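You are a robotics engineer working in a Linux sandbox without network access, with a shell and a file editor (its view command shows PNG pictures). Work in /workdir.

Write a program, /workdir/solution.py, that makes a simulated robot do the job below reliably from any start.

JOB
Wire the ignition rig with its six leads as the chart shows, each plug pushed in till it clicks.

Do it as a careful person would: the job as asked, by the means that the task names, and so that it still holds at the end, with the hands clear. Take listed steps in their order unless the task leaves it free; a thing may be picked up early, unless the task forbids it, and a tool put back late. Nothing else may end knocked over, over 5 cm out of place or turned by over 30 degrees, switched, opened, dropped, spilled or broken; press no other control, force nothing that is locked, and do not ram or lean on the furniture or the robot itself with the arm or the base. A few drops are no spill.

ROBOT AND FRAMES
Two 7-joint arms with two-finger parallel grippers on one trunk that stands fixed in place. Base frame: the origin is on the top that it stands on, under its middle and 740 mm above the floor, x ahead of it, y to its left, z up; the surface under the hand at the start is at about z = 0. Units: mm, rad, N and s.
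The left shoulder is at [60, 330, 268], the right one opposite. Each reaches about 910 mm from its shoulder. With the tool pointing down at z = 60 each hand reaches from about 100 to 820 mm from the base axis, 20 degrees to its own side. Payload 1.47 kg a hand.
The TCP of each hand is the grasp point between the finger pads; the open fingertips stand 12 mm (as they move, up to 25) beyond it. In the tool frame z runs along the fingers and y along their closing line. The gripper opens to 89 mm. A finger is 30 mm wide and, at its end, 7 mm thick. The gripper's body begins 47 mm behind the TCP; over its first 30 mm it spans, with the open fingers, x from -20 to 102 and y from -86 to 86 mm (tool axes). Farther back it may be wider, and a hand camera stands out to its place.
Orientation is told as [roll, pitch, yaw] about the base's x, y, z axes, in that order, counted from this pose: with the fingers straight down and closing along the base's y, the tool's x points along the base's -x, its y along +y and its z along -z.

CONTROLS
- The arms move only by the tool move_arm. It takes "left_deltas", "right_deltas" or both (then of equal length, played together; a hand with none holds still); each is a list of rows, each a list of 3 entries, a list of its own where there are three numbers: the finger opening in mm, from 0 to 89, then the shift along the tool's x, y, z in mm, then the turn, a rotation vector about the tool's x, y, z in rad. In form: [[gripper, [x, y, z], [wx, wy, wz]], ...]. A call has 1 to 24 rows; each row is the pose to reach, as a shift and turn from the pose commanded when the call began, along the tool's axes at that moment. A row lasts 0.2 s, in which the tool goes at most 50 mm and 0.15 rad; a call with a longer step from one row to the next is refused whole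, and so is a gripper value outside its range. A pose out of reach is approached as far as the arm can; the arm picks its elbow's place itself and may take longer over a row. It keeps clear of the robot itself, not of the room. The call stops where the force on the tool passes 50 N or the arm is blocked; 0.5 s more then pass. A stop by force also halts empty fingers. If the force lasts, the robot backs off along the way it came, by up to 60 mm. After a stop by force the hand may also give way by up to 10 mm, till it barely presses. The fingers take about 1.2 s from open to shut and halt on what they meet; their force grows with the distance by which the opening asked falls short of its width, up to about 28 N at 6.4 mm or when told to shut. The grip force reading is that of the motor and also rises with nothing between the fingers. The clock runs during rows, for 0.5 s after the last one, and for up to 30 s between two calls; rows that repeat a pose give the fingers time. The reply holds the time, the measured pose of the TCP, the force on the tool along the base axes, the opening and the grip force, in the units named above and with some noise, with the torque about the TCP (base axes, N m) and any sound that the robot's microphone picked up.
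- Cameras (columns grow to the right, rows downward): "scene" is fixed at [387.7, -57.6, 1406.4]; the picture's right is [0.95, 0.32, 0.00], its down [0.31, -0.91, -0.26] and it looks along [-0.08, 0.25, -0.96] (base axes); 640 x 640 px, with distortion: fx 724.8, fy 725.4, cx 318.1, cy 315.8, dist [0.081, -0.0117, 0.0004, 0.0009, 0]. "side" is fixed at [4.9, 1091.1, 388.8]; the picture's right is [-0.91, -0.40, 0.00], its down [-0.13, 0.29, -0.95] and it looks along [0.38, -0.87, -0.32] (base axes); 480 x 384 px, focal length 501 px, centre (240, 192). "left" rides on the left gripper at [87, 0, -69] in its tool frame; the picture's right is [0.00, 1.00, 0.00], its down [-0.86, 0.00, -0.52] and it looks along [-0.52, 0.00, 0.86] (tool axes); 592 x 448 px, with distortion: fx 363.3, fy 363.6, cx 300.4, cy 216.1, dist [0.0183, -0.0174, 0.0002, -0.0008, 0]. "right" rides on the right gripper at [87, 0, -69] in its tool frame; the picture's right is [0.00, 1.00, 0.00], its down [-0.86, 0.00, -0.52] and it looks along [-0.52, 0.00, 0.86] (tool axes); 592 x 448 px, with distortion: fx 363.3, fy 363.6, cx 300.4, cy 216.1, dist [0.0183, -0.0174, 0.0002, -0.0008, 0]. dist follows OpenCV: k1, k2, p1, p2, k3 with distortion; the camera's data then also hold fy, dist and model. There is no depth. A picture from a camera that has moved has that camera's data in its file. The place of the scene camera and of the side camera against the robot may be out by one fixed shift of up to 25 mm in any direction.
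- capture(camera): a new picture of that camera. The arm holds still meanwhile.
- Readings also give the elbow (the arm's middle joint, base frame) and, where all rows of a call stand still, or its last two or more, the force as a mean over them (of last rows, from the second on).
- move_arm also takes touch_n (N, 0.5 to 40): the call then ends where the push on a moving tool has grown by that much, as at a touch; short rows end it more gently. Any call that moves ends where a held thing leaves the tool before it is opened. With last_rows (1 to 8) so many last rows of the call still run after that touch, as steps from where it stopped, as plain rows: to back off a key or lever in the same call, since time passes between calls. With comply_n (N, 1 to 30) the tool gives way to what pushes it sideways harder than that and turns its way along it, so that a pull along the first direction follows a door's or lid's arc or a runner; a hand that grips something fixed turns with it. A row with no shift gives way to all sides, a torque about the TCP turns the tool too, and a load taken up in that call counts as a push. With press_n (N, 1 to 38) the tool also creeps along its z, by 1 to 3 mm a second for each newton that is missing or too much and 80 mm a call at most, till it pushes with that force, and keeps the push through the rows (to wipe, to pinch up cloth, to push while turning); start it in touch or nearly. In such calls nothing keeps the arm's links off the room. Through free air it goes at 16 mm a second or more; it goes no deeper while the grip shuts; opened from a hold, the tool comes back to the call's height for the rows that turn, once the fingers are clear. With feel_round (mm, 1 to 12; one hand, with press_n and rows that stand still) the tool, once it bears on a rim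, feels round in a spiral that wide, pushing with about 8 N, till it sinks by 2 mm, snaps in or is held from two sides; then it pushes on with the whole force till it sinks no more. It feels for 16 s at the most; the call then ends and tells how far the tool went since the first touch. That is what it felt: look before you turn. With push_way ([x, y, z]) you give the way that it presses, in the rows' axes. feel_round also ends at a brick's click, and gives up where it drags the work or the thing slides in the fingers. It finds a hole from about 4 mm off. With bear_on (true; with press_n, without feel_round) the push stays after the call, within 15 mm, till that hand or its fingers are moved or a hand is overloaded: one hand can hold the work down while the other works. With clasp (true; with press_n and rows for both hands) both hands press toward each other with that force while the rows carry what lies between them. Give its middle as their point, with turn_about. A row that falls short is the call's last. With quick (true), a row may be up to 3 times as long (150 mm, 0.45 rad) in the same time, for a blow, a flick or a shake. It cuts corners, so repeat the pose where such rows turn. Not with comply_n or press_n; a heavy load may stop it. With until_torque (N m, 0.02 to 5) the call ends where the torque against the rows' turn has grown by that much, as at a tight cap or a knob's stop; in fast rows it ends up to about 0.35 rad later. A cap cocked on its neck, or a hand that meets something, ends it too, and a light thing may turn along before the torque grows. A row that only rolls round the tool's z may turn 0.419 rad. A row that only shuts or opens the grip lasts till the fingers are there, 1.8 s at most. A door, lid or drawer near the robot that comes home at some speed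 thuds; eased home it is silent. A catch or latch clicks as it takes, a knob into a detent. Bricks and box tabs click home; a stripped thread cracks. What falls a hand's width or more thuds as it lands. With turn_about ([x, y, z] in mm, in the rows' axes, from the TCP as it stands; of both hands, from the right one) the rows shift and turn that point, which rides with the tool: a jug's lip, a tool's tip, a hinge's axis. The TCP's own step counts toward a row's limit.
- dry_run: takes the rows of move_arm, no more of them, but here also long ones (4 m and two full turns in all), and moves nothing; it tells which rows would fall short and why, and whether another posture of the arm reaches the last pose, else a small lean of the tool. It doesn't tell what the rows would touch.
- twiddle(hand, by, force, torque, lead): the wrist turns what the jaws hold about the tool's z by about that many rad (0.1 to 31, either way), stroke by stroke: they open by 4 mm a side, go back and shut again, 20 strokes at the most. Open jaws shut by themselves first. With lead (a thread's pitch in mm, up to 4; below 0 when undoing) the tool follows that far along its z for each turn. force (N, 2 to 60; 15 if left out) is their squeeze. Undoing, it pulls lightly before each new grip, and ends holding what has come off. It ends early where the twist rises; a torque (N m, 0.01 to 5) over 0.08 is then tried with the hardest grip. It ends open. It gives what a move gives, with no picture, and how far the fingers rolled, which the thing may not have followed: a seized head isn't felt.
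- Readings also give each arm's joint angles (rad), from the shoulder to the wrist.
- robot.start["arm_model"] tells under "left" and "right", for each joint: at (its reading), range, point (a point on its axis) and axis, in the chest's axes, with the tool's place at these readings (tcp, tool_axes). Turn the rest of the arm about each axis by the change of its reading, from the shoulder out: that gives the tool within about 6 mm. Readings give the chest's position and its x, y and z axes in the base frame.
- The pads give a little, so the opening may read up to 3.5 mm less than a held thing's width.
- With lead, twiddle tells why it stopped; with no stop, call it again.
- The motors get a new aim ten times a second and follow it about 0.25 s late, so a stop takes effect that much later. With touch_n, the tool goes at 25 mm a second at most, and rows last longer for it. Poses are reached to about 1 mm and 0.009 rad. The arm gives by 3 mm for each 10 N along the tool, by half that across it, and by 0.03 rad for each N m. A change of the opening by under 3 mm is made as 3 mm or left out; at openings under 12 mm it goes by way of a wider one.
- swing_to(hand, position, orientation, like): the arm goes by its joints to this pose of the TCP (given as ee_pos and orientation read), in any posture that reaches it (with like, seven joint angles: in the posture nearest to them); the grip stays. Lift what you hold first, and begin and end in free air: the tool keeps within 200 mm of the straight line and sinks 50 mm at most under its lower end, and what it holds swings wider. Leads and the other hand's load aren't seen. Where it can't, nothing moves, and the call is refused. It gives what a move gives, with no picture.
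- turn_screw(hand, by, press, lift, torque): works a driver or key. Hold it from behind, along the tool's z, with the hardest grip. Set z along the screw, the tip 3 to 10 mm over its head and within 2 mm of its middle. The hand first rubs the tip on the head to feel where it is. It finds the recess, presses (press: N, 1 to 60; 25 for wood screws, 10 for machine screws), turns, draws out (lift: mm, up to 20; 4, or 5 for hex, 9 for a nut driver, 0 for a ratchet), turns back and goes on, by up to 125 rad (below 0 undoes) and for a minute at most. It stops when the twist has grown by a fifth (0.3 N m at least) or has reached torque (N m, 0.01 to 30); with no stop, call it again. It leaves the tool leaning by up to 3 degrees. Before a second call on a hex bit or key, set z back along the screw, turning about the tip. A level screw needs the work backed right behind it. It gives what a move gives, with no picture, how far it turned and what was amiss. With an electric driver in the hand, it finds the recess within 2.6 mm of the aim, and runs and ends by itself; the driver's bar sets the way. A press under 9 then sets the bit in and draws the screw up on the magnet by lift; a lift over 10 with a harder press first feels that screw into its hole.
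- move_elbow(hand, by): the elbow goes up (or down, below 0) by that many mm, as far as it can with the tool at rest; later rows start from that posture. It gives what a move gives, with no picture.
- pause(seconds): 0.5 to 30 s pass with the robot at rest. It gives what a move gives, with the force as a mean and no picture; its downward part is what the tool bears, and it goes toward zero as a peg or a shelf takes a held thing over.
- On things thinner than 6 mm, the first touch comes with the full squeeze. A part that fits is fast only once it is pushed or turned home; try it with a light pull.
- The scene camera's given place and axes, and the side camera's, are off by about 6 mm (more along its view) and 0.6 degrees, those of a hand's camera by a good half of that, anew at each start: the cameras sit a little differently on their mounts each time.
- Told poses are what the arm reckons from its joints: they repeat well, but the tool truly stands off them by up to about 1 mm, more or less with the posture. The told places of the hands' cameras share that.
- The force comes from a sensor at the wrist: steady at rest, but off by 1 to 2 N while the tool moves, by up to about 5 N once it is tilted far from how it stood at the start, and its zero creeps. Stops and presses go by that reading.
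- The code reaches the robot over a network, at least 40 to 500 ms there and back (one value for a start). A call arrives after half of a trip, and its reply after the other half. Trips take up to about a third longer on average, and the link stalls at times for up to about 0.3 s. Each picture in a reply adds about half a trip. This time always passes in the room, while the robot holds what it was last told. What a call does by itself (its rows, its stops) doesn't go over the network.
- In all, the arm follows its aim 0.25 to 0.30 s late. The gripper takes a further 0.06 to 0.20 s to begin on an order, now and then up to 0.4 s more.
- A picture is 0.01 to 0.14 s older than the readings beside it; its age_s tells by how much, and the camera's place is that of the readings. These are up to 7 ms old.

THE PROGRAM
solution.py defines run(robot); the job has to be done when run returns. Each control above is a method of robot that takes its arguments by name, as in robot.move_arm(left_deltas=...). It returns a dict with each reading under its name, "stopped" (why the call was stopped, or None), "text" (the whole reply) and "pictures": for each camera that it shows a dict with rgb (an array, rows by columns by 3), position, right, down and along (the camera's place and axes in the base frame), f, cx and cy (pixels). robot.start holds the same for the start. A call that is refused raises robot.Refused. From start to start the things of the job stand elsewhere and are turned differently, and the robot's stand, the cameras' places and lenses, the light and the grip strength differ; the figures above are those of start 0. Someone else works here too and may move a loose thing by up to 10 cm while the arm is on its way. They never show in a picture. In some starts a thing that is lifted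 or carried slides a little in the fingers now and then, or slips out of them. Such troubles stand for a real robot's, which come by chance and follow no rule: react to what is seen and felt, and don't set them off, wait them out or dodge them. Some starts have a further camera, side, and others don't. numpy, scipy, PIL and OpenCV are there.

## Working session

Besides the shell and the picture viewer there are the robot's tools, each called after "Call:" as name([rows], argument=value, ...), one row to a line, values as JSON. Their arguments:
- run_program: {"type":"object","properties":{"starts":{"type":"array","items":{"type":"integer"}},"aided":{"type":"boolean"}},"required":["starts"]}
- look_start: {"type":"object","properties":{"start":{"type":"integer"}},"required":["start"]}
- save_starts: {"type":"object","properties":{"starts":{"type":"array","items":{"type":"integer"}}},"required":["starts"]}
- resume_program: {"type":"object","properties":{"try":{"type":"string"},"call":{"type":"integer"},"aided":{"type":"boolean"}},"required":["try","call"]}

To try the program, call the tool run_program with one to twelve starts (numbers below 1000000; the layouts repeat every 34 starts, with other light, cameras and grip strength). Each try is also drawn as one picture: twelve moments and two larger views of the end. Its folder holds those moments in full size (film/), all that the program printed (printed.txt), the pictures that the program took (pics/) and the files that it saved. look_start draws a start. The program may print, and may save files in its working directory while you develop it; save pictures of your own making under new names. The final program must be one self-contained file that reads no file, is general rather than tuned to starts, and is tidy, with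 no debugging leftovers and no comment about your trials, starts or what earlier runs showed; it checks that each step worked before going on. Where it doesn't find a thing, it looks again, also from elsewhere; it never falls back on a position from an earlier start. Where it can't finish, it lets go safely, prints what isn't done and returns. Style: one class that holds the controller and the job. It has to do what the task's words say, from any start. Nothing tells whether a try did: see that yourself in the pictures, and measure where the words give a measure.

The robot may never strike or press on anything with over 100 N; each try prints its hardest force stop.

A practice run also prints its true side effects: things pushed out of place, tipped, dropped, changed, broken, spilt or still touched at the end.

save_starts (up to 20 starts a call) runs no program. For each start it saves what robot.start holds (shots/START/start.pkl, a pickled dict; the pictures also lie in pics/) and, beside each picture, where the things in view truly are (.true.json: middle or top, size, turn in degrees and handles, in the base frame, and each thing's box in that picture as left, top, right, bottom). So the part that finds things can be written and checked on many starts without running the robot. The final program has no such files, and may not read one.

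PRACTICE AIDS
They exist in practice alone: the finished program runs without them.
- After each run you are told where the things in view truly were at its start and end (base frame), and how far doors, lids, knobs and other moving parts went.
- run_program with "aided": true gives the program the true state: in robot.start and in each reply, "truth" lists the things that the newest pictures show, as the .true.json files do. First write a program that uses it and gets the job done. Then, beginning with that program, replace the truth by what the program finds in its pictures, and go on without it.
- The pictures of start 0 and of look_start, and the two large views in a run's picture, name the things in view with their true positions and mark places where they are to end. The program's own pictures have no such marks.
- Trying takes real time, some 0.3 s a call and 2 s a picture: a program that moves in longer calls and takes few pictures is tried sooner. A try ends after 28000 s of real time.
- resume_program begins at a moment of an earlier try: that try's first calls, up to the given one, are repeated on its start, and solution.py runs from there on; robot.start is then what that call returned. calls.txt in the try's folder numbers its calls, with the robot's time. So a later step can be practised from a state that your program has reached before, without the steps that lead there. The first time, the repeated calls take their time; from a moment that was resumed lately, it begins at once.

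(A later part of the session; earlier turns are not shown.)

```bash
cd /workdir; cat src/p9_job.py; cat src/p5_arms.py
```

```text
    # ------------------------------------------------------------- the job

    def find_rig(self):
        views = [self.make_view(name, picture) for name, picture in self.robot.start["pictures"].items()]
        self.rig = max((self.search_rig(view) for view in views), key=lambda found: found[0])[1]
        self.parked = {hand: self.parking(hand) for hand in HANDS}
        return self.calibrate(HANDS)

    def wires(self):
        """The chart's wires as (colour, socket, socket), or None if it can't be read."""
        for y, rise in ((0, 1.0), (70, 0.7), (-70, 0.7), (0, 1.6)):
            views = self.look(self.from_rig([240, y, 135]), self.from_rig([-1, 0, rise]) - self.rig[:3], 420)
            for i in range(len(views)):
                score, chart = self.find_chart(views[i:] + views[:i])
                posts = self.read_chart(views, chart) if score > 0.6 else None
                self.note("chart", score, chart, posts)  #DBG
                if posts:
                    self.chart = chart
                    return [("orange", post, number) for number, post in sorted(posts.items())] + [
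                        ("red", "battery", "3V"), ("blue", "switch", "SW")]
        return None

    def fellow(self, plug):
        """The plug at the other end of this one's cord, if that is known."""
        for cord in self.cords:
            if self.holds(cord.ends, plug):
                return cord.ends[cord.ends[0] is plug]
        return None

    def candidates(self, wire, anywhere=False):
        """The loose plugs that may go into the wire's next socket."""
        colour, *sockets = wire
        plugs = [plug for plug in self.loose if plug.colour == colour]
        begun = [self.seated[socket] for socket in sockets if socket in self.seated]
        if colour != "orange":
            return plugs
        if not begun:
            whole = [plug for plug in plugs if self.holds(plugs, self.fellow(plug))]
            if not anywhere:
                return [plug for plug in whole if self.to_rig(plug.front)[1] * SOCKETS[sockets[0]][1] > 0]
            half_done = any((post in self.seated) != (self.circuit[post] in self.seated) for post in CHART_POSTS)
            return whole or ([] if half_done else plugs)
        single = [plug for plug in plugs if self.fellow(plug) is None]
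        count = len(plugs) + sum(plug.colour == colour for plug in self.seated.values())
        if len(single) == 1 and count == PLUG_COUNT[colour] and self.fellow(begun[0]) is None:
            return single
        return [plug for plug in plugs if self.fellow(plug) is begun[0]]

    def search(self, wire):
        """Looks round the rig, at the wire's end of it first, till it finds a plug for the wire."""
        side = np.sign(SOCKETS[wire[1]][1])
        places = [(60, 310), (-130, 260), (0, 160), (170, 260), (-190, 130), (-60, 460), (150, 460), (0, 0),
                  (60, -310), (-130, -260), (-280, 300), (-220, 0), (0, -160), (170, -260)]
        for x, y in places if wire[0] == "orange" else [places[1], places[0]] + places[2:]:
            if self.candidates(wire):
                return self.candidates(wire)
            self.survey(self.from_rig([x, side * y, 0]))
        return self.candidates(wire, anywhere=True)

    def standing(self, socket):
        """The plugs that stand in a socket without being home."""
        return [plug for plug in self.loose
                if np.linalg.norm(plug.front - self.mouth(socket)) < 15 and plug.axis[2] < -0.9]

    def wire_up(self, wire):
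        """Plugs both ends of a lead in, as far as it can."""
        for attempt in range(10):
            empty = [socket for socket in wire[1:] if socket not in self.seated]
            if not empty or self.state["time"] > TIME_LIMIT:
                break
            socket = max(empty, key=lambda socket: len(self.standing(socket)))
            plugs = self.standing(socket) or self.search(wire)
            plan = next(filter(None, map(self.get_ready, self.choices(plugs, socket, stuck=attempt == 6))), None)
            if plan is None:
                self.note("NO PLAN", wire, len(plugs))  #DBG
                break
            if plan.goal.spot is not None:
                self.spent[socket].append(plan.goal.spot)
            self.survey(self.carry_out(plan) * [1, 1, 0.5])
            if "pop" in self.heard:
                self.inspect()

    def inspect(self):
        """Looks the seated plugs over from above and, while one that was heard to pop isn't found, from the side."""
        for y in (100, -100):
            self.survey(self.from_rig([-25, y, 40]))
        rises = {socket: [] for socket in self.seated}
        for y, toward in ((100, (-1, 0, 0.9)), (-100, (-1, 0, 0.9)), (90, (0, 1, 0.9)), (-90, (0, -1, 0.9))):
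            if "pop" not in self.heard:
                return
            views = self.look(self.from_rig([-25, y, 55]), self.from_rig(toward) - self.rig[:3], 270)
            self.check_seats(views)
            for socket, plug in self.seated.items():
                if self.in_sight(views, self.middle(plug)):
                    rises[socket].append(self.rise(views, self.sight_socket(views, socket), plug.colour))
        lifted = [(min((rise for rise in rises[socket] if not np.isnan(rise)), default=0), socket)
                  for socket in self.seated]
        self.note("   LIFTED", lifted)  #DBG
        for rise, socket in sorted(lifted, reverse=True)[:self.heard.count("pop")]:
            if rise > 2.5:
                self.loose.append(self.seated.pop(socket))
                self.loose[-1].front = self.mouth(socket) + rise * UP
        self.heard = ""

    def work(self):
        if not self.find_rig():
            return print("Not done: the rig wasn't found.")
        wires = self.wires()
        if wires is None:
            return print("Not done: the chart couldn't be read.")
        wires.sort(key=lambda wire: (-np.sign(SOCKETS[wire[1]][1]), wire[0] != "orange", abs(SOCKETS[wire[1]][1])))
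        self.circuit = {one: other for wire in wires for one, other in itertools.permutations(wire[1:])}
        for _ in range(4):
            for wire in wires:
                self.wire_up(wire)
            self.inspect()
            if len(self.seated) == len(self.circuit):
                break
        for hand in HANDS:
            self.park(hand)
        print(" " * 3000)  #DBG
        for colour, first, second in wires:
            if first not in self.seated or second not in self.seated:
                print(f"Not done: the {colour} lead from {first} to {second}.")
    # ------------------------------------------------- the arms and the room

    def arm_model(self, hand):
        model, chest = self.robot.start["arm_model"][hand], np.array(self.robot.start["chest position"])
        low, high = np.array(model["range"], float).T
        return Item(at=np.array(model["at"]), low=low, high=high, points=np.array(model["point"]) + chest,
                    axes=self.unit(model["axis"]), tcp=np.array(model["tcp"]) + chest,
                    tool=Rotation.from_matrix(np.array(model["tool_axes"]).T).as_matrix())

    def joints(self, hand):
        return np.array(self.state[hand + "_joint angles"], float)

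    def pose(self, hand):
        """The measured place and axes (as columns) of a hand's TCP."""
        turned = Rotation.from_euler("xyz", self.state[hand + "_orientation"]).as_matrix()
        return np.array(self.state[hand + "_ee_pos"], float), turned @ TOOL_AT_REST

    def chain(self, hand, q):
        """The tool's pose and the joints' axes for one posture or an array of them."""
        model = self.models[hand]
        turn, shift = np.broadcast_to(np.eye(3), q.shape[:-1] + (3, 3)), 0.0
        points, axes = [], []
        for i in range(7):
            points.append(turn @ model.points[i] + shift)
            axes.append(turn @ model.axes[i])
            angle, cross = (q[..., i] - model.at[i])[..., None, None], np.cross(np.eye(3), model.axes[i])
            turn = turn @ (np.eye(3) + np.sin(angle) * cross + (1 - np.cos(angle)) * (cross @ cross))
            shift = points[-1] - turn @ model.points[i]
        return Item(tcp=turn @ model.tcp + shift, tool=turn @ model.tool,
                    points=np.stack(points, -2), axes=np.stack(axes, -2))

    def follow(self, hand, q, position, tool, steps):
        """Takes postures to these poses by the least motion; also tells which got there."""
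        model = self.models[hand]
        for _ in range(steps):
            arm = self.chain(hand, q)
            miss = np.concatenate([(position - arm.tcp) / 300, np.cross(arm.tool, tool, axis=-2).sum(-1) / 2], -1)
            slopes = np.concatenate([np.cross(arm.axes, arm.tcp[..., None, :] - arm.points) / 300, arm.axes], -1)
            step = slopes @ np.linalg.solve(slopes.swapaxes(-1, -2) @ slopes + 1e-3 * np.eye(6), miss[..., None])
            step = step[..., 0] / np.maximum(abs(step).max(-2) / 0.5, 1)
            q = np.clip(q + step, model.low, model.high)
        return q, (np.linalg.norm(miss, axis=-1) < 0.02) & ((arm.tool * tool).sum((-1, -2)) > 2)

    def joint_room(self, hand, q):
        """How far a posture is from the ends of its joints and from the stretched arm."""
        model = self.models[hand]
        return np.minimum(np.minimum(q - model.low, model.high - q).min(-1), q[..., 3] - 0.55)

    def balls(self, hand, q, opening):
        """The arm (nine balls from the shoulder on) and then the hand, as centres and radii."""
        arm = self.chain(hand, q)
        shoulder, elbow, wrist = (arm.points[..., i, :] for i in (1, 3, 5))
        links = [shoulder + share * (elbow - shoulder) for share in (0, 0.35, 0.68, 1)]
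        links += [wrist - back * self.models[hand].axes[0, 2] * arm.axes[..., 4, :] for back in (290, 195, 100, 0)]
        links.append(arm.tcp - 235 * arm.tool[..., 2])
        own = HAND_BALLS[:, :3] + HAND_BALLS[:, 4:] * [0, opening / 2, 0]
        centres = np.concatenate([np.stack(links, -2), arm.tcp[..., None, :] + own @ arm.tool.swapaxes(-1, -2)], -2)
        return centres, np.r_[85, 80, 75, 90, 70, 65, 65, 62, 55, HAND_BALLS[:, 3]]

    def room_gap(self, points):
        """How far points are from the back of the bench, the chart, the mast and the arms' columns."""
        chart, wider = (np.array([135, 0, 0, np.pi / 6]), 140) if self.chart is None else (self.chart, 3)
        foot, frame = self.chart_frame(chart)
        sheet = (points - foot) @ frame.T
        beyond = np.stack([abs(sheet[..., 0]) - CHART_SIZE[0] / 2 - wider, sheet[..., 2] - 3, points[..., 2] - 275], -1)
        gaps = [BACK_X - self.to_rig(points)[..., 0], self.box_gap(beyond, -np.inf, 0)]
        gaps += [self.rod_gap(points, *rod) for rod in MAST]
        gaps += [self.rod_gap(points, arm.points[0] * [1, 1, 0], arm.points[0], 58) for arm in self.models.values()]
        return np.min(gaps, 0)

    def cord_top(self):
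        return min(max([110 if self.seated else 85] + [cord.points[:, 2].max() for cord in self.cords]), 150)

    def clearance(self, hand, q, opening, flying=False, other=None):
        """The least gap of an arm to the room, to itself and to the other arm.

        A flying hand also has to stay over the table, the rig and the cords; else the links alone."""
        centres, radii = self.balls(hand, q, opening)
        gaps = self.room_gap(centres[..., 2:, :]) - radii[2:]
        gaps[..., 0] = np.maximum(gaps[..., 0], 30)
        low = slice(2, None if flying else 9)
        top = self.cord_top() if flying else 80
        corner = np.array([*BOARD, top]) + (40 * flying, 40 * flying, 0)
        below = np.minimum(self.box_gap(self.to_rig(centres[..., low, :]), -corner, corner),
                           centres[..., low, 2] - 50 * flying) - radii[low]
        own = np.linalg.norm(centres[..., 7:, None, :] - centres[..., None, :3, :], axis=-1)
        own -= radii[7:, None] + radii[:3]
        fellow = HANDS[hand == "left"]
        places, sizes = self.balls(fellow, self.joints(fellow) if other is None else other, WIDE_OPEN)
        apart = (centres ** 2).sum(-1)[..., None] + (places ** 2).sum(-1) - 2 * centres @ places.T
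        apart = np.sqrt(np.maximum(apart, 0)) - radii[:, None] - sizes
        return np.min([gaps.min(-1), below.min(-1), own.min((-1, -2)) + 10, apart.min((-1, -2)) - 35], 0)

    def postures(self, hand, positions, tools):
        """Postures that reach these poses with the elbow up, and the index of the pose for each."""
        offset = positions - 200 * tools[..., 2] - self.models[hand].points[0]
        seeds = np.array([(-0.8 * swivel, -0.1, swivel, 2.0, roll, bend, spin)
                          for swivel, roll, bend in ((0, 0, 1.3), (-0.6, -0.9, 1.2), (0.6, 0.9, 1.2),
                                                     (0.6, -0.9, 1.2), (-0.6, 0.9, 1.2))
                          for spin in (-2.0, 0.0, 2.0)])
        q = np.tile(seeds, (len(positions), 1, 1))
        q[..., 0] += self.models[hand].axes[0, 2] * np.arctan2(offset[:, 1], offset[:, 0])[:, None]
        index = np.repeat(np.arange(len(positions)), len(seeds))
        q, reached = self.follow(hand, q.reshape(-1, 7), positions[index], tools[index], 18)
        good = reached & (self.joint_room(hand, q) > 0.08) & (abs(q[:, 2]) < 1.6)
        q, index = q[good], index[good]
        kept = np.unique(np.c_[index, np.round(q[:, 2::2] / 0.7)], axis=0, return_index=True)[1]
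        return q[kept], index[kept]

    def rehearse(self, hand, q, positions, tools, opening, flying=False, other=None):
        """Plays paths (an array of them, pose after pose) on the model.

        Returns each one's last posture, its least joint room and its least clearance."""
        room, postures = np.full(q.shape[:-1], np.inf), []
        for i in range(positions.shape[-2]):
            last, (q, reached) = q, self.follow(hand, q, positions[..., i, :], tools[..., i, :, :], 3)
            smooth = reached & (abs(q - last).max(-1) < 0.7)
            room = np.minimum(room, np.where(smooth, self.joint_room(hand, q), -1))
            postures.append(q)
        gap, alive = np.full(room.shape, -1.0), room > 0
        gap[alive] = self.clearance(hand, np.stack(postures, -2)[alive], opening, flying, other).min(-1)
        return q, room, gap

    # -------------------------------------------------------------- moving

    def line(self, start, end, step=30.0, angle=0.11):
        """The poses of a straight move, without its start."""
        spin = Rotation.from_matrix(end[1] @ start[1].T).as_rotvec()
        count = int(np.ceil(max(np.linalg.norm(end[0] - start[0]) / step, np.linalg.norm(spin) / angle, 1)))
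        return [(start[0] + (end[0] - start[0]) * t, self.turn(spin * t) @ start[1])
                for t in np.arange(1, count + 1) / count]

    def take_in(self, reply):
        self.state = reply
        self.heard += reply.get("heard", "")
        if reply.get("heard"): self.note("   heard", reply["heard"])  #DBG

    def force(self, hand):
        return np.array(self.state[hand + "_wrist_force"], float)

    def load(self, hand):
        """The force on a hand and the torque about its TCP, in N m."""
        return np.array([self.force(hand), self.state[hand + "_wrist_torque"]], float)

    def rows(self, hand, poses):
        """Poses as rows of a call; the turns run on smoothly past a half turn."""
        position, tool = self.aim[hand]
        rows, last = [], np.zeros(3)
        for place, axes in poses:
            spin = Rotation.from_matrix(tool.T @ axes).as_rotvec()
            last = min(spin, spin - 2 * np.pi * self.unit(spin), key=lambda other: np.linalg.norm(other - last))
            rows.append([float(self.opening[hand]), ((place - position) @ tool).tolist(), last.tolist()])
        return rows

    def in_reach(self, hand, poses):
        reply = self.robot.dry_run(**{hand + "_deltas": self.rows(hand, poses)})
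        if "short" in reply["text"]: self.note("   dry run:", reply["text"])  #DBG
        return "short" not in reply["text"]

    def play(self, hand, poses, opening=None, **options):
        """Moves a hand through poses that are a row apart; returns why it stopped, or None."""
        if opening is not None:
            self.opening[hand] = opening
        for first in range(0, len(poses), 24):
            rows = self.rows(hand, poses[first:first + 24])
            self.take_in(self.robot.move_arm(**{hand + "_deltas": rows}, **options))
            self.aim[hand] = poses[first + len(rows) - 1]
            (position, tool), (wanted, axes) = self.pose(hand), self.aim[hand]
            short = ("commanded pose" in self.state["text"] or (tool * axes).sum() < 2.99
                     or np.linalg.norm(position - wanted) > 4 + np.linalg.norm(self.force(hand)))
            if self.state["stopped"] or short: self.note("   stop:" if "as was asked" in self.state["text"] else "   ODD STOP", [l[:40 if "as was asked" in l else 400] for l in self.state["text"].split("\n") if not l.startswith(("left_", "left j", "right_", "right j", "chest", "time", "heard"))], self.force(hand), position - wanted, self.joints(hand))  #DBG
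            if self.state["stopped"] or short:
                self.aim[hand] = position, tool
                return self.state["stopped"] or "fell short"
        return None

    def move(self, hand, *ends, step=30.0, **options):
        """Moves a hand straight to one pose after another."""
        poses = [self.aim[hand]]
        for end in ends:
            poses += self.line(poses[-1], end, step)
        return self.play(hand, poses[1:], **options)

    def shift(self, hand, by, **options):
        return self.move(hand, (self.aim[hand][0] + by, self.aim[hand][1]), **options)

    def grip(self, hand, opening):
        self.play(hand, [self.aim[hand]], opening)
        return self.state[hand + "_gripper_width"]

    def swing_gaps(self, hand, first, second):
        """The least clearance of swings from some postures to others, but for their very ends."""
        first, second = np.broadcast_arrays(first, second)
        shares = np.linspace(0, 1, 19)[:, None]
        q = first[..., None, :] + shares * (second - first)[..., None, :]
        tcp = self.chain(hand, q).tcp
        strays = np.linalg.norm(tcp - tcp[..., :1, :] - shares * (tcp[..., -1:, :] - tcp[..., :1, :]), axis=-1).max(-1)
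        sinks = tcp[..., [0, -1], 2].min(-1) - tcp[..., 2].min(-1)
        gaps = self.clearance(hand, q, self.opening[hand], flying=True)
        allowed = np.minimum(gaps[..., :1] - 3 + 200 * shares[:, 0], gaps[..., -1:] - 3 + 200 * shares[::-1, 0])
        return np.where((strays < 180) & (sinks < 40), (gaps - np.minimum(allowed, 30)).min(-1), -np.inf)

    def route(self, hand, goal):
        """Postures to swing through to reach this one, with the arm clear all the way, or None."""
        start = self.joints(hand)
        if self.swing_gaps(hand, start, goal) >= 0:
            return [goal]
        random = np.random.default_rng(0)
        shares = random.uniform(-0.25, 1.25, (240, 1)) + random.normal(0, 0.12, (240, 7))
        vias = start + np.clip(shares, 0, 1) * (goal - start)
        folded = FOLDED + random.normal(0, 0.25, (240, 7)) + vias * [1, 0, 0, 0, 0, 0, 1]
        vias += random.uniform(0, 1, (240, 1)) * (folded - vias)
        vias = vias[(self.joint_room(hand, vias) > 0.1) & (self.clearance(hand, vias, self.opening[hand], True) > 30)]
        nodes = np.r_[[start], vias, [goal]]
        lengths = np.linalg.norm(nodes[:, None] - nodes, axis=-1) + 1
        checked = np.zeros(len(nodes), bool)
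        cost, before = np.r_[0, np.full(len(nodes) - 1, np.inf)], np.zeros(len(nodes), int)
        arrives = self.swing_gaps(hand, nodes, goal) >= 0
        for _ in range(30):
            rank = np.where(checked, np.inf, cost + lengths[:, -1] + 2 * ~arrives)
            here = np.argmin(rank)
            if not np.isfinite(rank[here]):
                break
            if arrives[here]:
                path = [goal]
                while here:
                    path, here = [nodes[here]] + path, before[here]
                return path
            checked[here] = True
            better = np.flatnonzero(cost[here] + lengths[here] < cost)
            better = better[self.swing_gaps(hand, nodes[here], nodes[better]) >= 0]
            cost[better], before[better] = cost[here] + lengths[here, better], here
        return None

    def swing(self, hand, q, pose=None):
        arm = self.chain(hand, q)
        position, tool = (arm.tcp, arm.tool) if pose is None else pose
        try:
            self.take_in(self.robot.swing_to(
                hand=hand, position=position.tolist(), like=q.tolist(),
                orientation=Rotation.from_matrix(tool @ TOOL_AT_REST).as_euler("xyz").tolist()))
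        except self.robot.Refused as refusal:
            self.note("   swing refused:", refusal)  #DBG
            return False
        self.note("   swing", hand, q.round(2), "off", (self.joints(hand) - q).round(2), self.state["stopped"] or "")  #DBG
        self.aim[hand] = self.pose(hand) if self.state["stopped"] else (position, tool)
        return not self.state["stopped"]

    def glide(self, hand, pose, like=None):
        """Takes the empty hand straight to a pose, if that is clear and ends near the posture like."""
        poses = self.line(self.aim[hand], pose, 40)
        positions, tools = map(np.array, zip(*poses))
        start = self.joints(hand)[None]
        q, room, gap = self.rehearse(hand, start, positions[None], tools[None], self.opening[hand], flying=True)
        least = self.clearance(hand, np.r_[start, q], self.opening[hand], True).min() - 3
        if room[0] < 0.05 or gap[0] < min(least, 20) or (like is not None and abs(q[0] - like).max() > 0.25):
            return False
        return self.play(hand, poses) is None

    def travel(self, hand, q, pose=None):
        """Takes the empty hand to a posture (and exactly to its pose, if given)."""
        if pose is not None and self.glide(hand, pose, q):
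            return True
        for _ in range(6):
            path = self.route(hand, q)
            if path is None or not self.swing(hand, path[0], pose if len(path) == 1 else None):
                if path is None: self.note("   no route", hand, self.joints(hand), q.round(2))  #DBG
                return False
            if len(path) == 1:
                return True
        return False

    def parking(self, hand):
        """The folded posture that keeps an arm farthest from the work."""
        q = np.tile(PARKED, (25, 1))
        q[:, 0] = np.linspace(-1.9, 1.9, 25)
        centres, radii = self.balls(hand, q, WIDE_OPEN)
        work = self.from_rig([(x, y, 400) for x in (-150, 0) for y in range(-400, 401, 100)])
        away = -(1 / np.linalg.norm(centres[:, 3:11, None] - work, axis=-1) ** 4).sum((1, 2))
        gaps = (self.room_gap(centres[:, 3:]) - radii[3:]).min(-1)
        first = np.argmin(abs(q[:, 0] - self.joints(hand)[0]) + 10 * (gaps < 30))
        open_way = [gaps[min(i, first):max(i, first) + 1].min() >= 30 for i in range(len(q))]
        return q[np.argmax(np.where(open_way, away, -np.inf))]

    def park(self, hand):
        goal = np.r_[self.parked[hand][:6], np.clip(self.joints(hand)[6], -1.5, 1.5)]
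        return abs(self.joints(hand) - goal)[:6].max() < 0.3 or self.travel(hand, goal)
```

```bash
cd /workdir; grep -vE "press|swing|   socket|dry run" runs/017_start66/printed.txt | cut -c1-170 | head -230
```

```text
   0.0 look left [ 0.  0. 40.] cost 2.0
   9.9 rig [329.99 249.78  -0.04  -0.  ] [21, 20, 21] {'left': array([ 2.19,  2.7 ,  3.08,  0.  , -0.01,  0.  ]), 'right': array([0., 0., 0., 0., 0., 0.])}
   9.9 look left [240.  -0. 135.] cost 0.6
  16.8    refined [329.74 249.58  -0.61   0.77] [ 1.97  3.04  3.63  1.27 -5.17 -1.06]
  16.8 chart 0.8505876752080672 [188.8   50.42   0.05   0.56] {'3': 'D', '1': 'B', '4': 'C', '2': 'A'}
  16.8 look left [ 60. 310.   0.] cost 0.4
  26.6    refined [329.61 249.36  -0.84  -0.2 ] [ 1.97  3.13  3.86  0.71 -6.08 -0.31]
  26.6    plug orange [ 70.9 298.5   7.3] az -78 pitch -0 support 0.93
  26.6    plug orange [112.8 290.2   7.3] az -79 pitch 0 support 0.93
  26.6    plug orange [ 15.2 325.6   7.3] az -104 pitch 0 support 0.93
  26.6    plug orange [-24.7 313.2   7.3] az -99 pitch 0 support 0.93
  26.6    plug red [-117.5  240.2    7.3] az -69 pitch -0 support 0.88
  26.6    plug red [-78.4 255.2   7.3] az -69 pitch -0 support 0.87
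  26.6    cord [array([-118.,  240.,    7.]), array([-78., 255.,   7.])] score 0.89 top 7
  26.6    cord [array([ 15., 326.,   7.]), array([113., 290.,   7.])] score 0.50 top 24
  26.6 plan left orange [113. 290.   7.] to B slant 35 lean 0 twist -10 back 22 height 110 cost 0.5 (hold 0.5)
  44.2    seen 45 [-0.76 -0.    0.21] [ 0.   -0.03] support 0.90 2 pic 11
  46.4    seen 14 [-0.06 -0.   -0.08] [0.   0.02] support 0.92 3 pic 12
  49.4    at plug [0.17 0.02 0.46] [ 0.  -0.4  0.4]
  50.9    width 13.2 28.1
  59.9    in hand [ 0.14  0.14 -0.22] 0.69 [ 0.06 -0.47 -0.16] [-2.  0.] 0.76 12.7 pic 13
  61.3    in hand [-0.1   0.1   0.22] 0.70 [-0.22  1.03  0.25] [1. 0.] 0.71 12.7 pic 14
  63.7    in hand [-0.05  0.01  0.16] 0.73 [-0.01 -0.79  0.15] [-1.  0.] 0.73 12.7 pic 15
  67.1    stop: ['stopped in row 8 (left hand): the force '] [-0.1  0.1  0.8] [ 0.03 -0.33 12.37] [-0.78 -0.35  1.33  2.65 -0.24  0.9  -0.9 ]
  67.1    probe (0, 0) depth 0.7 [-0.8   0.39  0.41]
  72.1    stop: ['stopped in row 13 (left hand): the force'] [ 0.3  0.1 -3. ] [-0.03  0.37  6.17] [-0.83 -0.34  1.37  2.65 -0.27  0.89 -0.86]
  72.1    probe (-2.2, 0) depth 6.7 [ 2.9   0.11 -0.4 ]
  85.5    heard snap
  86.4 RESULT B True 13.2
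  96.2 look left [ 17. 178.  21.] cost 0.5
 106.0    refined [329.55 249.53  -0.61  -0.48] [ 1.94  2.75  3.69  0.05 -6.06 -0.23]
 106.0    seated B [-0.08  0.26  0.02] 0.80 3 0
 106.0    plug orange [-35.1 311.3   7.5] az -128 pitch -1 support 0.95
 106.0    plug orange [ 21.9 245.3   7. ] az -117 pitch 11 support 0.94
 106.0    plug orange [ 76.4 307.2   7.1] az 35 pitch 0 support 0.94
 106.0    plug red [-79.  255.8   7.1] az -69 pitch 0 support 0.89
 106.0    plug red [-118.2  240.7    7.1] az -69 pitch 0 support 0.89
 106.0    cord [array([ 22., 245.,   7.]), array([-35., 311.,   8.])] score 0.90 top 13
 106.0    cord [array([ 76., 307.,   7.]), array([19., 50., 41.])] score 0.82 top 105
 106.0    cord [array([-118.,  241.,    7.]), array([-79., 256.,   7.])] score 0.71 top 7
 106.0 plan left orange [ 76. 307.   7.] to [-183. -141.    9.] slant -70 lean -0 twist 171 back 31 height 110 cost 14.3 (hold 2.5)
 120.3    seen 45 [ 0.02 -0.   -0.04] [0.   0.52] support 0.71 2 pic 20
 122.5    seen 14 [ 0.14  0.   -0.04] [-0.    0.02] support 0.71 3 pic 21
 125.8    at plug [ 0.35 -1.03  0.69] [-0.2  0.3  0.4]
 127.2    width 10.8 28.4
 139.1 RESULT None False 2.4
 146.2 look left [-70. -40.  44.] cost 0.8
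 154.7    refined [329.63 249.56  -0.73  -0.37] [ 1.99  2.71  3.8  -0.05 -6.1  -0.36]
 154.7    seated B [ 0.07  0.52 -0.59] 0.92 3 0
 154.7    plug orange [-135.2 -159.6    7.2] az -37 pitch 0 support 0.95
 154.7    plug orange [  48.5 -322.2    7.2] az 62 pitch -0 support 0.91
 154.7    plug orange [  11.4 -302.2    7.2] az 62 pitch -0 support 0.92
 154.7    plug orange [ 185.6 -207.9    7.2] az 109 pitch -0 support 0.91
 154.7    plug blue [-117.9 -233.4    7.2] az 94 pitch 0 support 0.86
 154.7    plug blue [-159.9 -236.2    7.2] az 94 pitch -0 support 0.86
 154.7    cord [array([ 22., 245.,   7.]), array([-35., 311.,   8.])] score 0.90 top 13
 154.7    cord [array([-118.,  241.,    7.]), array([-79., 256.,   7.])] score 0.71 top 7
 154.7 look left [ 60. 310.   0.] cost 0.4
 167.0    refined [329.62 249.55  -0.7   -0.3 ] [ 2.01  2.72  3.77 -0.03 -6.16 -0.41]
 167.0    seated B [-0.17  0.78  1.2 ] 1.00 1 0
 167.0    plug orange [  3.1 233.8   7. ] az 79 pitch 21 support 0.95
 167.0    plug orange [-16.7 128.   22.9] az 41 pitch 4 support 0.73
 167.0    plug red [-117.7  240.1    7.2] az -69 pitch 0 support 0.88
 167.0    plug red [-78.7 255.    7.2] az -69 pitch 0 support 0.88
 167.0    cord [array([-79., 255.,   7.]), array([-118.,  240.,    7.])] score 0.90 top 7
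 167.0 look left [-130.  260.    0.] cost 0.9
 179.5    refined [329.66 249.54  -0.75  -0.36] [ 2.12  2.68  3.81 -0.16 -6.37 -0.41]
 179.5    seated B [-0.19 -0.58  0.18] 0.86 1 0
 179.5    plug orange [  3.4 233.7   7. ] az 77 pitch 17 support 0.94
 179.5    plug red [-117.7  240.     7.3] az -69 pitch 0 support 0.89
 179.5    plug red [-78.4 255.    7.3] az -69 pitch 0 support 0.89
 179.5    cord [array([-78., 255.,   7.]), array([-118.,  240.,    7.])] score 0.92 top 7
 179.5 look left [ -0. 160.   0.] cost 0.3
 188.4    refined [329.61 249.52  -0.59  -0.47] [ 2.08  2.72  3.65 -0.15 -6.2  -0.33]
 188.4    seated B [-0.1   0.21  0.94] 0.89 3 0
 188.4    plug orange [  3.4 233.8   6.7] az 79 pitch 19 support 0.95
 188.4    plug orange [-16.6 126.5  17. ] az 36 pitch 23 support 0.76
 188.4    plug red [-78.8 255.8   7.1] az -69 pitch 0 support 0.86
 188.4    cord [array([-79., 256.,   7.]), array([-118.,  240.,    7.])] score 0.73 top 7
 188.4    cord [array([-17., 126.,  17.]), array([-135., -160.,    7.])] score 0.56 top 95
 188.4 look left [170. 260.   0.] cost 0.5
 200.6    refined [329.61 249.55  -0.55  -0.37] [ 2.12  2.71  3.62 -0.13 -6.27 -0.46]
 200.6    seated B [ 0.03 -0.    0.77] 0.96 1 0
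 200.6    plug orange [  3.  234.    6.7] az 80 pitch 18 support 0.92
 200.6    cord [array([-79., 256.,   7.]), array([-118.,  240.,    7.])] score 0.73 top 7
 200.6    cord [array([-17., 126.,  17.]), array([-135., -160.,    7.])] score 0.56 top 95
 200.6 look left [-190.  130.    0.] cost 2.1
 214.5    refined [329.59 249.57  -0.52  -0.57] [ 2.13  2.68  3.6  -0.18 -6.3  -0.33]
 214.5    seated B [ 0.02 -0.02 -0.12] 0.87 3 0
 214.5    plug orange [-135.4 -161.     7. ] az -38 pitch 0 support 0.88
 214.5    plug orange [  3.4 234.    6.7] az 77 pitch 18 support 0.92
 214.5    plug orange [-37.4 111.4  28.2] az -144 pitch -25 support 0.65
 214.5    plug red [-117.9  240.6    7. ] az -69 pitch 0 support 0.88
 214.5    plug red [-78.7 255.6   7. ] az -69 pitch 0 support 0.87
 214.5    cord [array([-79., 256.,   7.]), array([-118.,  241.,    7.])] score 0.59 top 7
 214.5 look left [-60. 460.   0.] cost 0.9
 228.3    plug orange [  3.5 232.7   6.9] az 80 pitch 11 support 0.90
 228.3    plug red [-117.8  239.5    7. ] az -69 pitch -0 support 0.90
 228.3    plug red [-78.6 254.6   7. ] az -69 pitch -0 support 0.92
 228.3    cord [array([-79., 255.,   7.]), array([-118.,  240.,    7.])] score 0.91 top 8
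 228.3 look left [150. 460.   0.] cost 1.3
 236.8    cord [array([-79., 255.,   7.]), array([-118.,  240.,    7.])] score 0.91 top 8
 236.8 look left [0. 0. 0.] cost 0.5
 243.6    seated B [-0.3  -0.01  1.26] 0.86 3 0
 243.6    plug orange [-17.4 126.1  17.3] az 41 pitch 31 support 0.91
 243.6    plug orange [ 145.8 -221.9    7. ] az 109 pitch -0 support 0.88
 243.6 look left [  60. -310.    0.] cost 0.7
 256.0    plug orange [  11.6 -302.     7. ] az 62 pitch 0 support 0.94
 256.0    plug orange [  48.6 -322.     7. ] az 62 pitch 0 support 0.94
 256.0    plug orange [ 145.9 -221.5    7. ] az 109 pitch 0 support 0.92
 256.0    plug orange [ 185.6 -208.     7. ] az 109 pitch 0 support 0.94
 256.0    plug orange [-135.6 -159.     7. ] az -38 pitch 0 support 0.86
 256.0    plug blue [-159.8 -235.6    7. ] az 94 pitch 0 support 0.89
 256.0    plug blue [-118.  -232.9    7. ] az 94 pitch 0 support 0.87
 256.0    cord [array([  49., -322.,    7.]), array([  12., -302.,    7.])] score 0.91 top 8
 256.0 look left [-130. -260.    0.] cost 0.8
 269.1    plug orange [  11.9 -301.8    7. ] az 62 pitch 0 support 0.93
 269.1    plug orange [  48.7 -321.8    7. ] az 62 pitch 0 support 0.93
 269.1    plug orange [-134.9 -159.2    7. ] az -37 pitch 0 support 0.91
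 269.1    plug blue [-117.6 -233.     7. ] az 94 pitch 0 support 0.88
 269.1    plug blue [-159.7 -235.7    7. ] az 94 pitch 0 support 0.87
 269.1    cord [array([  49., -322.,    7.]), array([  12., -302.,    7.])] score 0.89 top 6
 269.1    cord [array([-160., -236.,    7.]), array([-118., -233.,    7.])] score 0.89 top 7
 269.1 look left [-280.  300.    0.] cost 0.7
 283.2    plug red [-117.7  240.2    7. ] az -69 pitch -0 support 0.87
 283.2    cord [array([  49., -322.,    7.]), array([  12., -302.,    7.])] score 0.89 top 6
 283.2    cord [array([-160., -236.,    7.]), array([-118., -233.,    7.])] score 0.89 top 7
 283.2 look left [-220.    0.    0.] cost 1.8
 291.8    plug orange [-134.8 -160.2    7. ] az -38 pitch 0 support 0.93
 291.8    plug blue [-159.5 -235.9    7. ] az 94 pitch 0 support 0.88
 291.8    plug blue [-117.4 -233.4    7. ] az 94 pitch 0 support 0.86
 291.8    cord [array([  49., -322.,    7.]), array([  12., -302.,    7.])] score 0.89 top 6
 291.8    cord [array([-135., -160.,    7.]), array([-17., 126.,  17.])] score 0.79 top 87
 291.8    cord [array([-159., -236.,    7.]), array([-117., -233.,    7.])] score 0.71 top 7
 291.8 look left [  -0. -160.    0.] cost 0.5
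 301.1    seated B [-0.05  0.78 -1.04] 0.93 3 0
 301.1    plug orange [ 146.1 -221.7    7. ] az 109 pitch -0 support 0.91
 301.1    plug orange [-135.5 -159.3    7. ] az -37 pitch -0 support 0.89
 301.1    plug orange [ 195.  -235.1    7. ] az -73 pitch -4 support 0.74
 301.1    plug blue [-118.1 -233.4    7. ] az 93 pitch -0 support 0.89
 301.1    plug blue [-159.7 -236.1    7. ] az 93 pitch -0 support 0.85
 301.1    cord [array([  49., -322.,    7.]), array([  12., -302.,    7.])] score 0.89 top 6
 301.1    cord [array([-135., -159.,    7.]), array([-17., 126.,  17.])] score 0.63 top 87
 301.1    cord [array([-160., -236.,    7.]), array([-118., -233.,    7.])] score 0.57 top 7
 301.1 look left [ 170. -260.    0.] cost 1.5
 312.7    plug orange [ 145.6 -221.6    7. ] az 109 pitch 0 support 0.90
 312.7    plug orange [ 185.4 -208.2    7. ] az 109 pitch 0 support 0.91
 312.7    plug orange [  48.3 -322.     7. ] az 62 pitch 0 support 0.92
 312.7    cord [array([ 185., -208.,    7.]), array([ 146., -222.,    7.])] score 0.90 top 8
 312.7    cord [array([  48., -322.,    7.]), array([  12., -302.,    7.])] score 0.72 top 6
 312.7    cord [array([-135., -159.,    7.]), array([-17., 126.,  17.])] score 0.63 top 87
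 312.7    cord [array([-160., -236.,    7.]), array([-118., -233.,    7.])] score 0.57 top 7
 312.7 plan left orange [  3. 233.   7.] to [ 67. 308.   9.] slant -70 lean 0 twist -18 back 22 height 50 cost 5.7 (hold 0.9)
 325.6    seen 45 [ 1.45  0.19 -0.16] [-3.56  1.55] support 0.85 2 pic 68
 327.8    seen 14 [-0.   -0.01 -0.36] [-0.3  -0.18] support 0.81 3 pic 69
 330.8    at plug [ 0.26  0.22 -0.04] [ 0.   0.6 -0.4]
 332.1    width 12.7 27.7
 340.6 RESULT None True 12.7
 352.0 look left [ 31. 263.  10.] cost 0.3
 361.1    seated B [-0.07 -0.44 -0.51] 0.91 2 0
 361.1    plug orange [ 67.6 302.4   7. ] az 69 pitch 0 support 0.94
 361.1    plug orange [-16.2 126.8  18.9] az 37 pitch 17 support 0.92
 361.1    plug red [-78.8 255.3   7. ] az -69 pitch -0 support 0.89
 361.1    plug red [-118.1  240.3    7. ] az -69 pitch -0 support 0.87
 361.1    cord [array([ 185., -208.,    7.]), array([ 146., -222.,    7.])] score 0.90 top 8
 361.1    cord [array([-79., 255.,   7.]), array([-118.,  240.,    7.])] score 0.90 top 6
 361.1    cord [array([ 68., 302.,   7.]), array([19., 50., 41.])] score 0.79 top 101
 361.1    cord [array([  48., -322.,    7.]), array([  12., -302.,    7.])] score 0.72 top 6
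 361.1    cord [array([-160., -236.,    7.]), array([-118., -233.,    7.])] score 0.57 top 7
 361.1 plan left orange [ 68. 302.   7.] to 1 slant 45 lean 0 twist 0 back 24 height 110 cost 1.8 (hold 1.1)
 375.2    seen 45 [ 0.05  0.   -0.04] [ 0.   -0.06] support 0.93 2 pic 74
 377.4    seen 14 [-0.18  0.    0.26] [-0.   -0.11] support 0.94 3 pic 75
 380.4    at plug [0.18 0.09 0.07] [ 0.2  0.4 -0.2]
 381.9    width 13.2 27.7
 390.9    in hand [0.41 0.14 0.12] 0.70 [0.36 1.78 0.13] [ 1. -1.] 0.70 13.2 pic 76
 392.2    in hand [ 0.12  0.15 -0.16] 0.72 [ 0.06  1.53 -0.14] [ 1. -1.] 0.76 13.2 pic 77
 394.7    in hand [ 0.34  0.18 -0.07] 0.59 [ 0.3   2.47 -0.06] [ 2. -0.] 0.59 13.2 pic 78
 399.3    stop: ['stopped in row 13 (left hand): the force'] [ 0.9  0.1 -3. ] [0.11 0.08 6.63] [ 0.26 -0.12 -0.7   2.72  0.5   1.16  0.44]
 399.3    probe (0, 0) depth 6.4 [2.4  0.07 1.04]
 412.5    heard snap
 413.4 RESULT 1 True 12.7
 424.3 look left [ 10. 182.  20.] cost 0.5
 431.9    seated B [ 0.02 -0.41 -1.  ] 0.90 3 0
 431.9    seated 1 [-0.18 -0.59 -1.24] 0.91 3 0
 431.9    plug orange [-17.1 125.8  14.9] az 35 pitch 26 support 0.95
 431.9    plug red [-118.3  240.8    7. ] az -69 pitch -0 support 0.85
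 431.9    plug red [-79.1 255.9   7. ] az -69 pitch -0 support 0.85
 431.9    cord [array([ 185., -208.,    7.]), array([ 146., -222.,    7.])] score 0.90 top 8
 431.9    cord [array([-17., 126.,  15.]), array([-135., -159.,    7.])] score 0.73 top 87
 431.9    cord [array([-79., 256.,   7.]), array([-118.,  241.,    7.])] score 0.72 top 6
 431.9    cord [array([  48., -322.,    7.]), array([  12., -302.,    7.])] score 0.72 top 6
 431.9    cord [array([-160., -236.,    7.]), array([-118., -233.,    7.])] score 0.57 top 7
 431.9 plan left orange [-17. 126.  15.] to [ 101. -326.    9.] slant 90 lean -23 twist -109 back 154 height 110 cost 7.0 (hold 2.1)
 457.1    at plug [-0.28  0.03 -0.04] [ 0.1 -0.1 -0.2]
 458.6    width 2.7 28.0
 473.1 RESULT None True 2.7
 484.3 look left [ -66. -193.    9.] cost 0.7
 493.9    seated B [-0.09  0.3  -0.19] 0.76 2 0
 493.9    plug orange [   2.4 -166.1   17.5] az 102 pitch 1 support 0.95
 493.9    plug orange [-166.3 -165.1    7. ] az -114 pitch 0 support 0.93
 493.9    plug orange [  48.3 -322.     7. ] az 62 pitch 0 support 0.95
 493.9    plug orange [  11.5 -302.1    7. ] az 62 pitch 0 support 0.94
 493.9    plug blue [-160.  -236.3    7. ] az 94 pitch 0 support 0.84
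 493.9    plug blue [-117.9 -233.3    7. ] az 94 pitch 0 support 0.85
 493.9    cord [array([ 185., -208.,    7.]), array([ 146., -222.,    7.])] score 0.90 top 8
 493.9    cord [array([   2., -166.,   17.]), array([-166., -165.,    7.])] score 0.89 top 42
 493.9    cord [array([-79., 256.,   7.]), array([-118.,  241.,    7.])] score 0.72 top 6
 493.9    cord [array([  48., -322.,    7.]), array([  12., -302.,    7.])] score 0.57 top 6
 493.9    cord [array([-160., -236.,    7.]), array([-118., -233.,    7.])] score 0.46 top 7
 493.9 look left [ 60. 310.   0.] cost 0.5
 507.2    plug red [-78.8 255.    7. ] az -69 pitch 0 support 0.89
 507.2    cord [array([ 185., -208.,    7.]), array([ 146., -222.,    7.])] score 0.90 top 8
 507.2    cord [array([   2., -166.,   17.]), array([-166., -165.,    7.])] score 0.89 top 42
 507.2    cord [array([-79., 255.,   7.]), array([-118.,  241.,    7.])] score 0.81 top 8
 507.2    cord [array([  48., -322.,    7.]), array([  12., -302.,    7.])] score 0.57 top 6
 507.2    cord [array([-160., -236.,    7.]), array([-118., -233.,    7.])] score 0.46 top 7
 507.2 look left [-130.  260.    0.] cost 0.7
 514.6    plug red [-117.9  240.     7. ] az -69 pitch 0 support 0.90
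 514.6    plug red [-78.6 255.    7. ] az -69 pitch 0 support 0.88
 514.6    cord [array([-118.,  240.,    7.]), array([-79., 255.,   7.])] score 0.91 top 6
 514.6    cord [array([ 185., -208.,    7.]), array([ 146., -222.,    7.])] score 0.90 top 8
 514.6    cord [array([   2., -166.,   17.]), array([-166., -165.,    7.])] score 0.89 top 42
 514.6    cord [array([  48., -322.,    7.]), array([  12., -302.,    7.])] score 0.57 top 6
 514.6    cord [array([-160., -236.,    7.]), array([-118., -233.,    7.])] score 0.46 top 7
 514.6 look left [  0. 160.   0.] cost 0.6
 522.7    seated B [ 0.1  -0.21 -0.26] 0.88 3 0
 522.7    seated 1 [ 0.01 -0.14 -0.45] 0.90 3 0
 522.7    plug red [-78.8 255.6   7. ] az -69 pitch -0 support 0.87
 522.7    plug red [-118.   240.4    7. ] az -69 pitch -0 support 0.88
 522.7    cord [array([ 185., -208.,    7.]), array([ 146., -222.,    7.])] score 0.90 top 8
```

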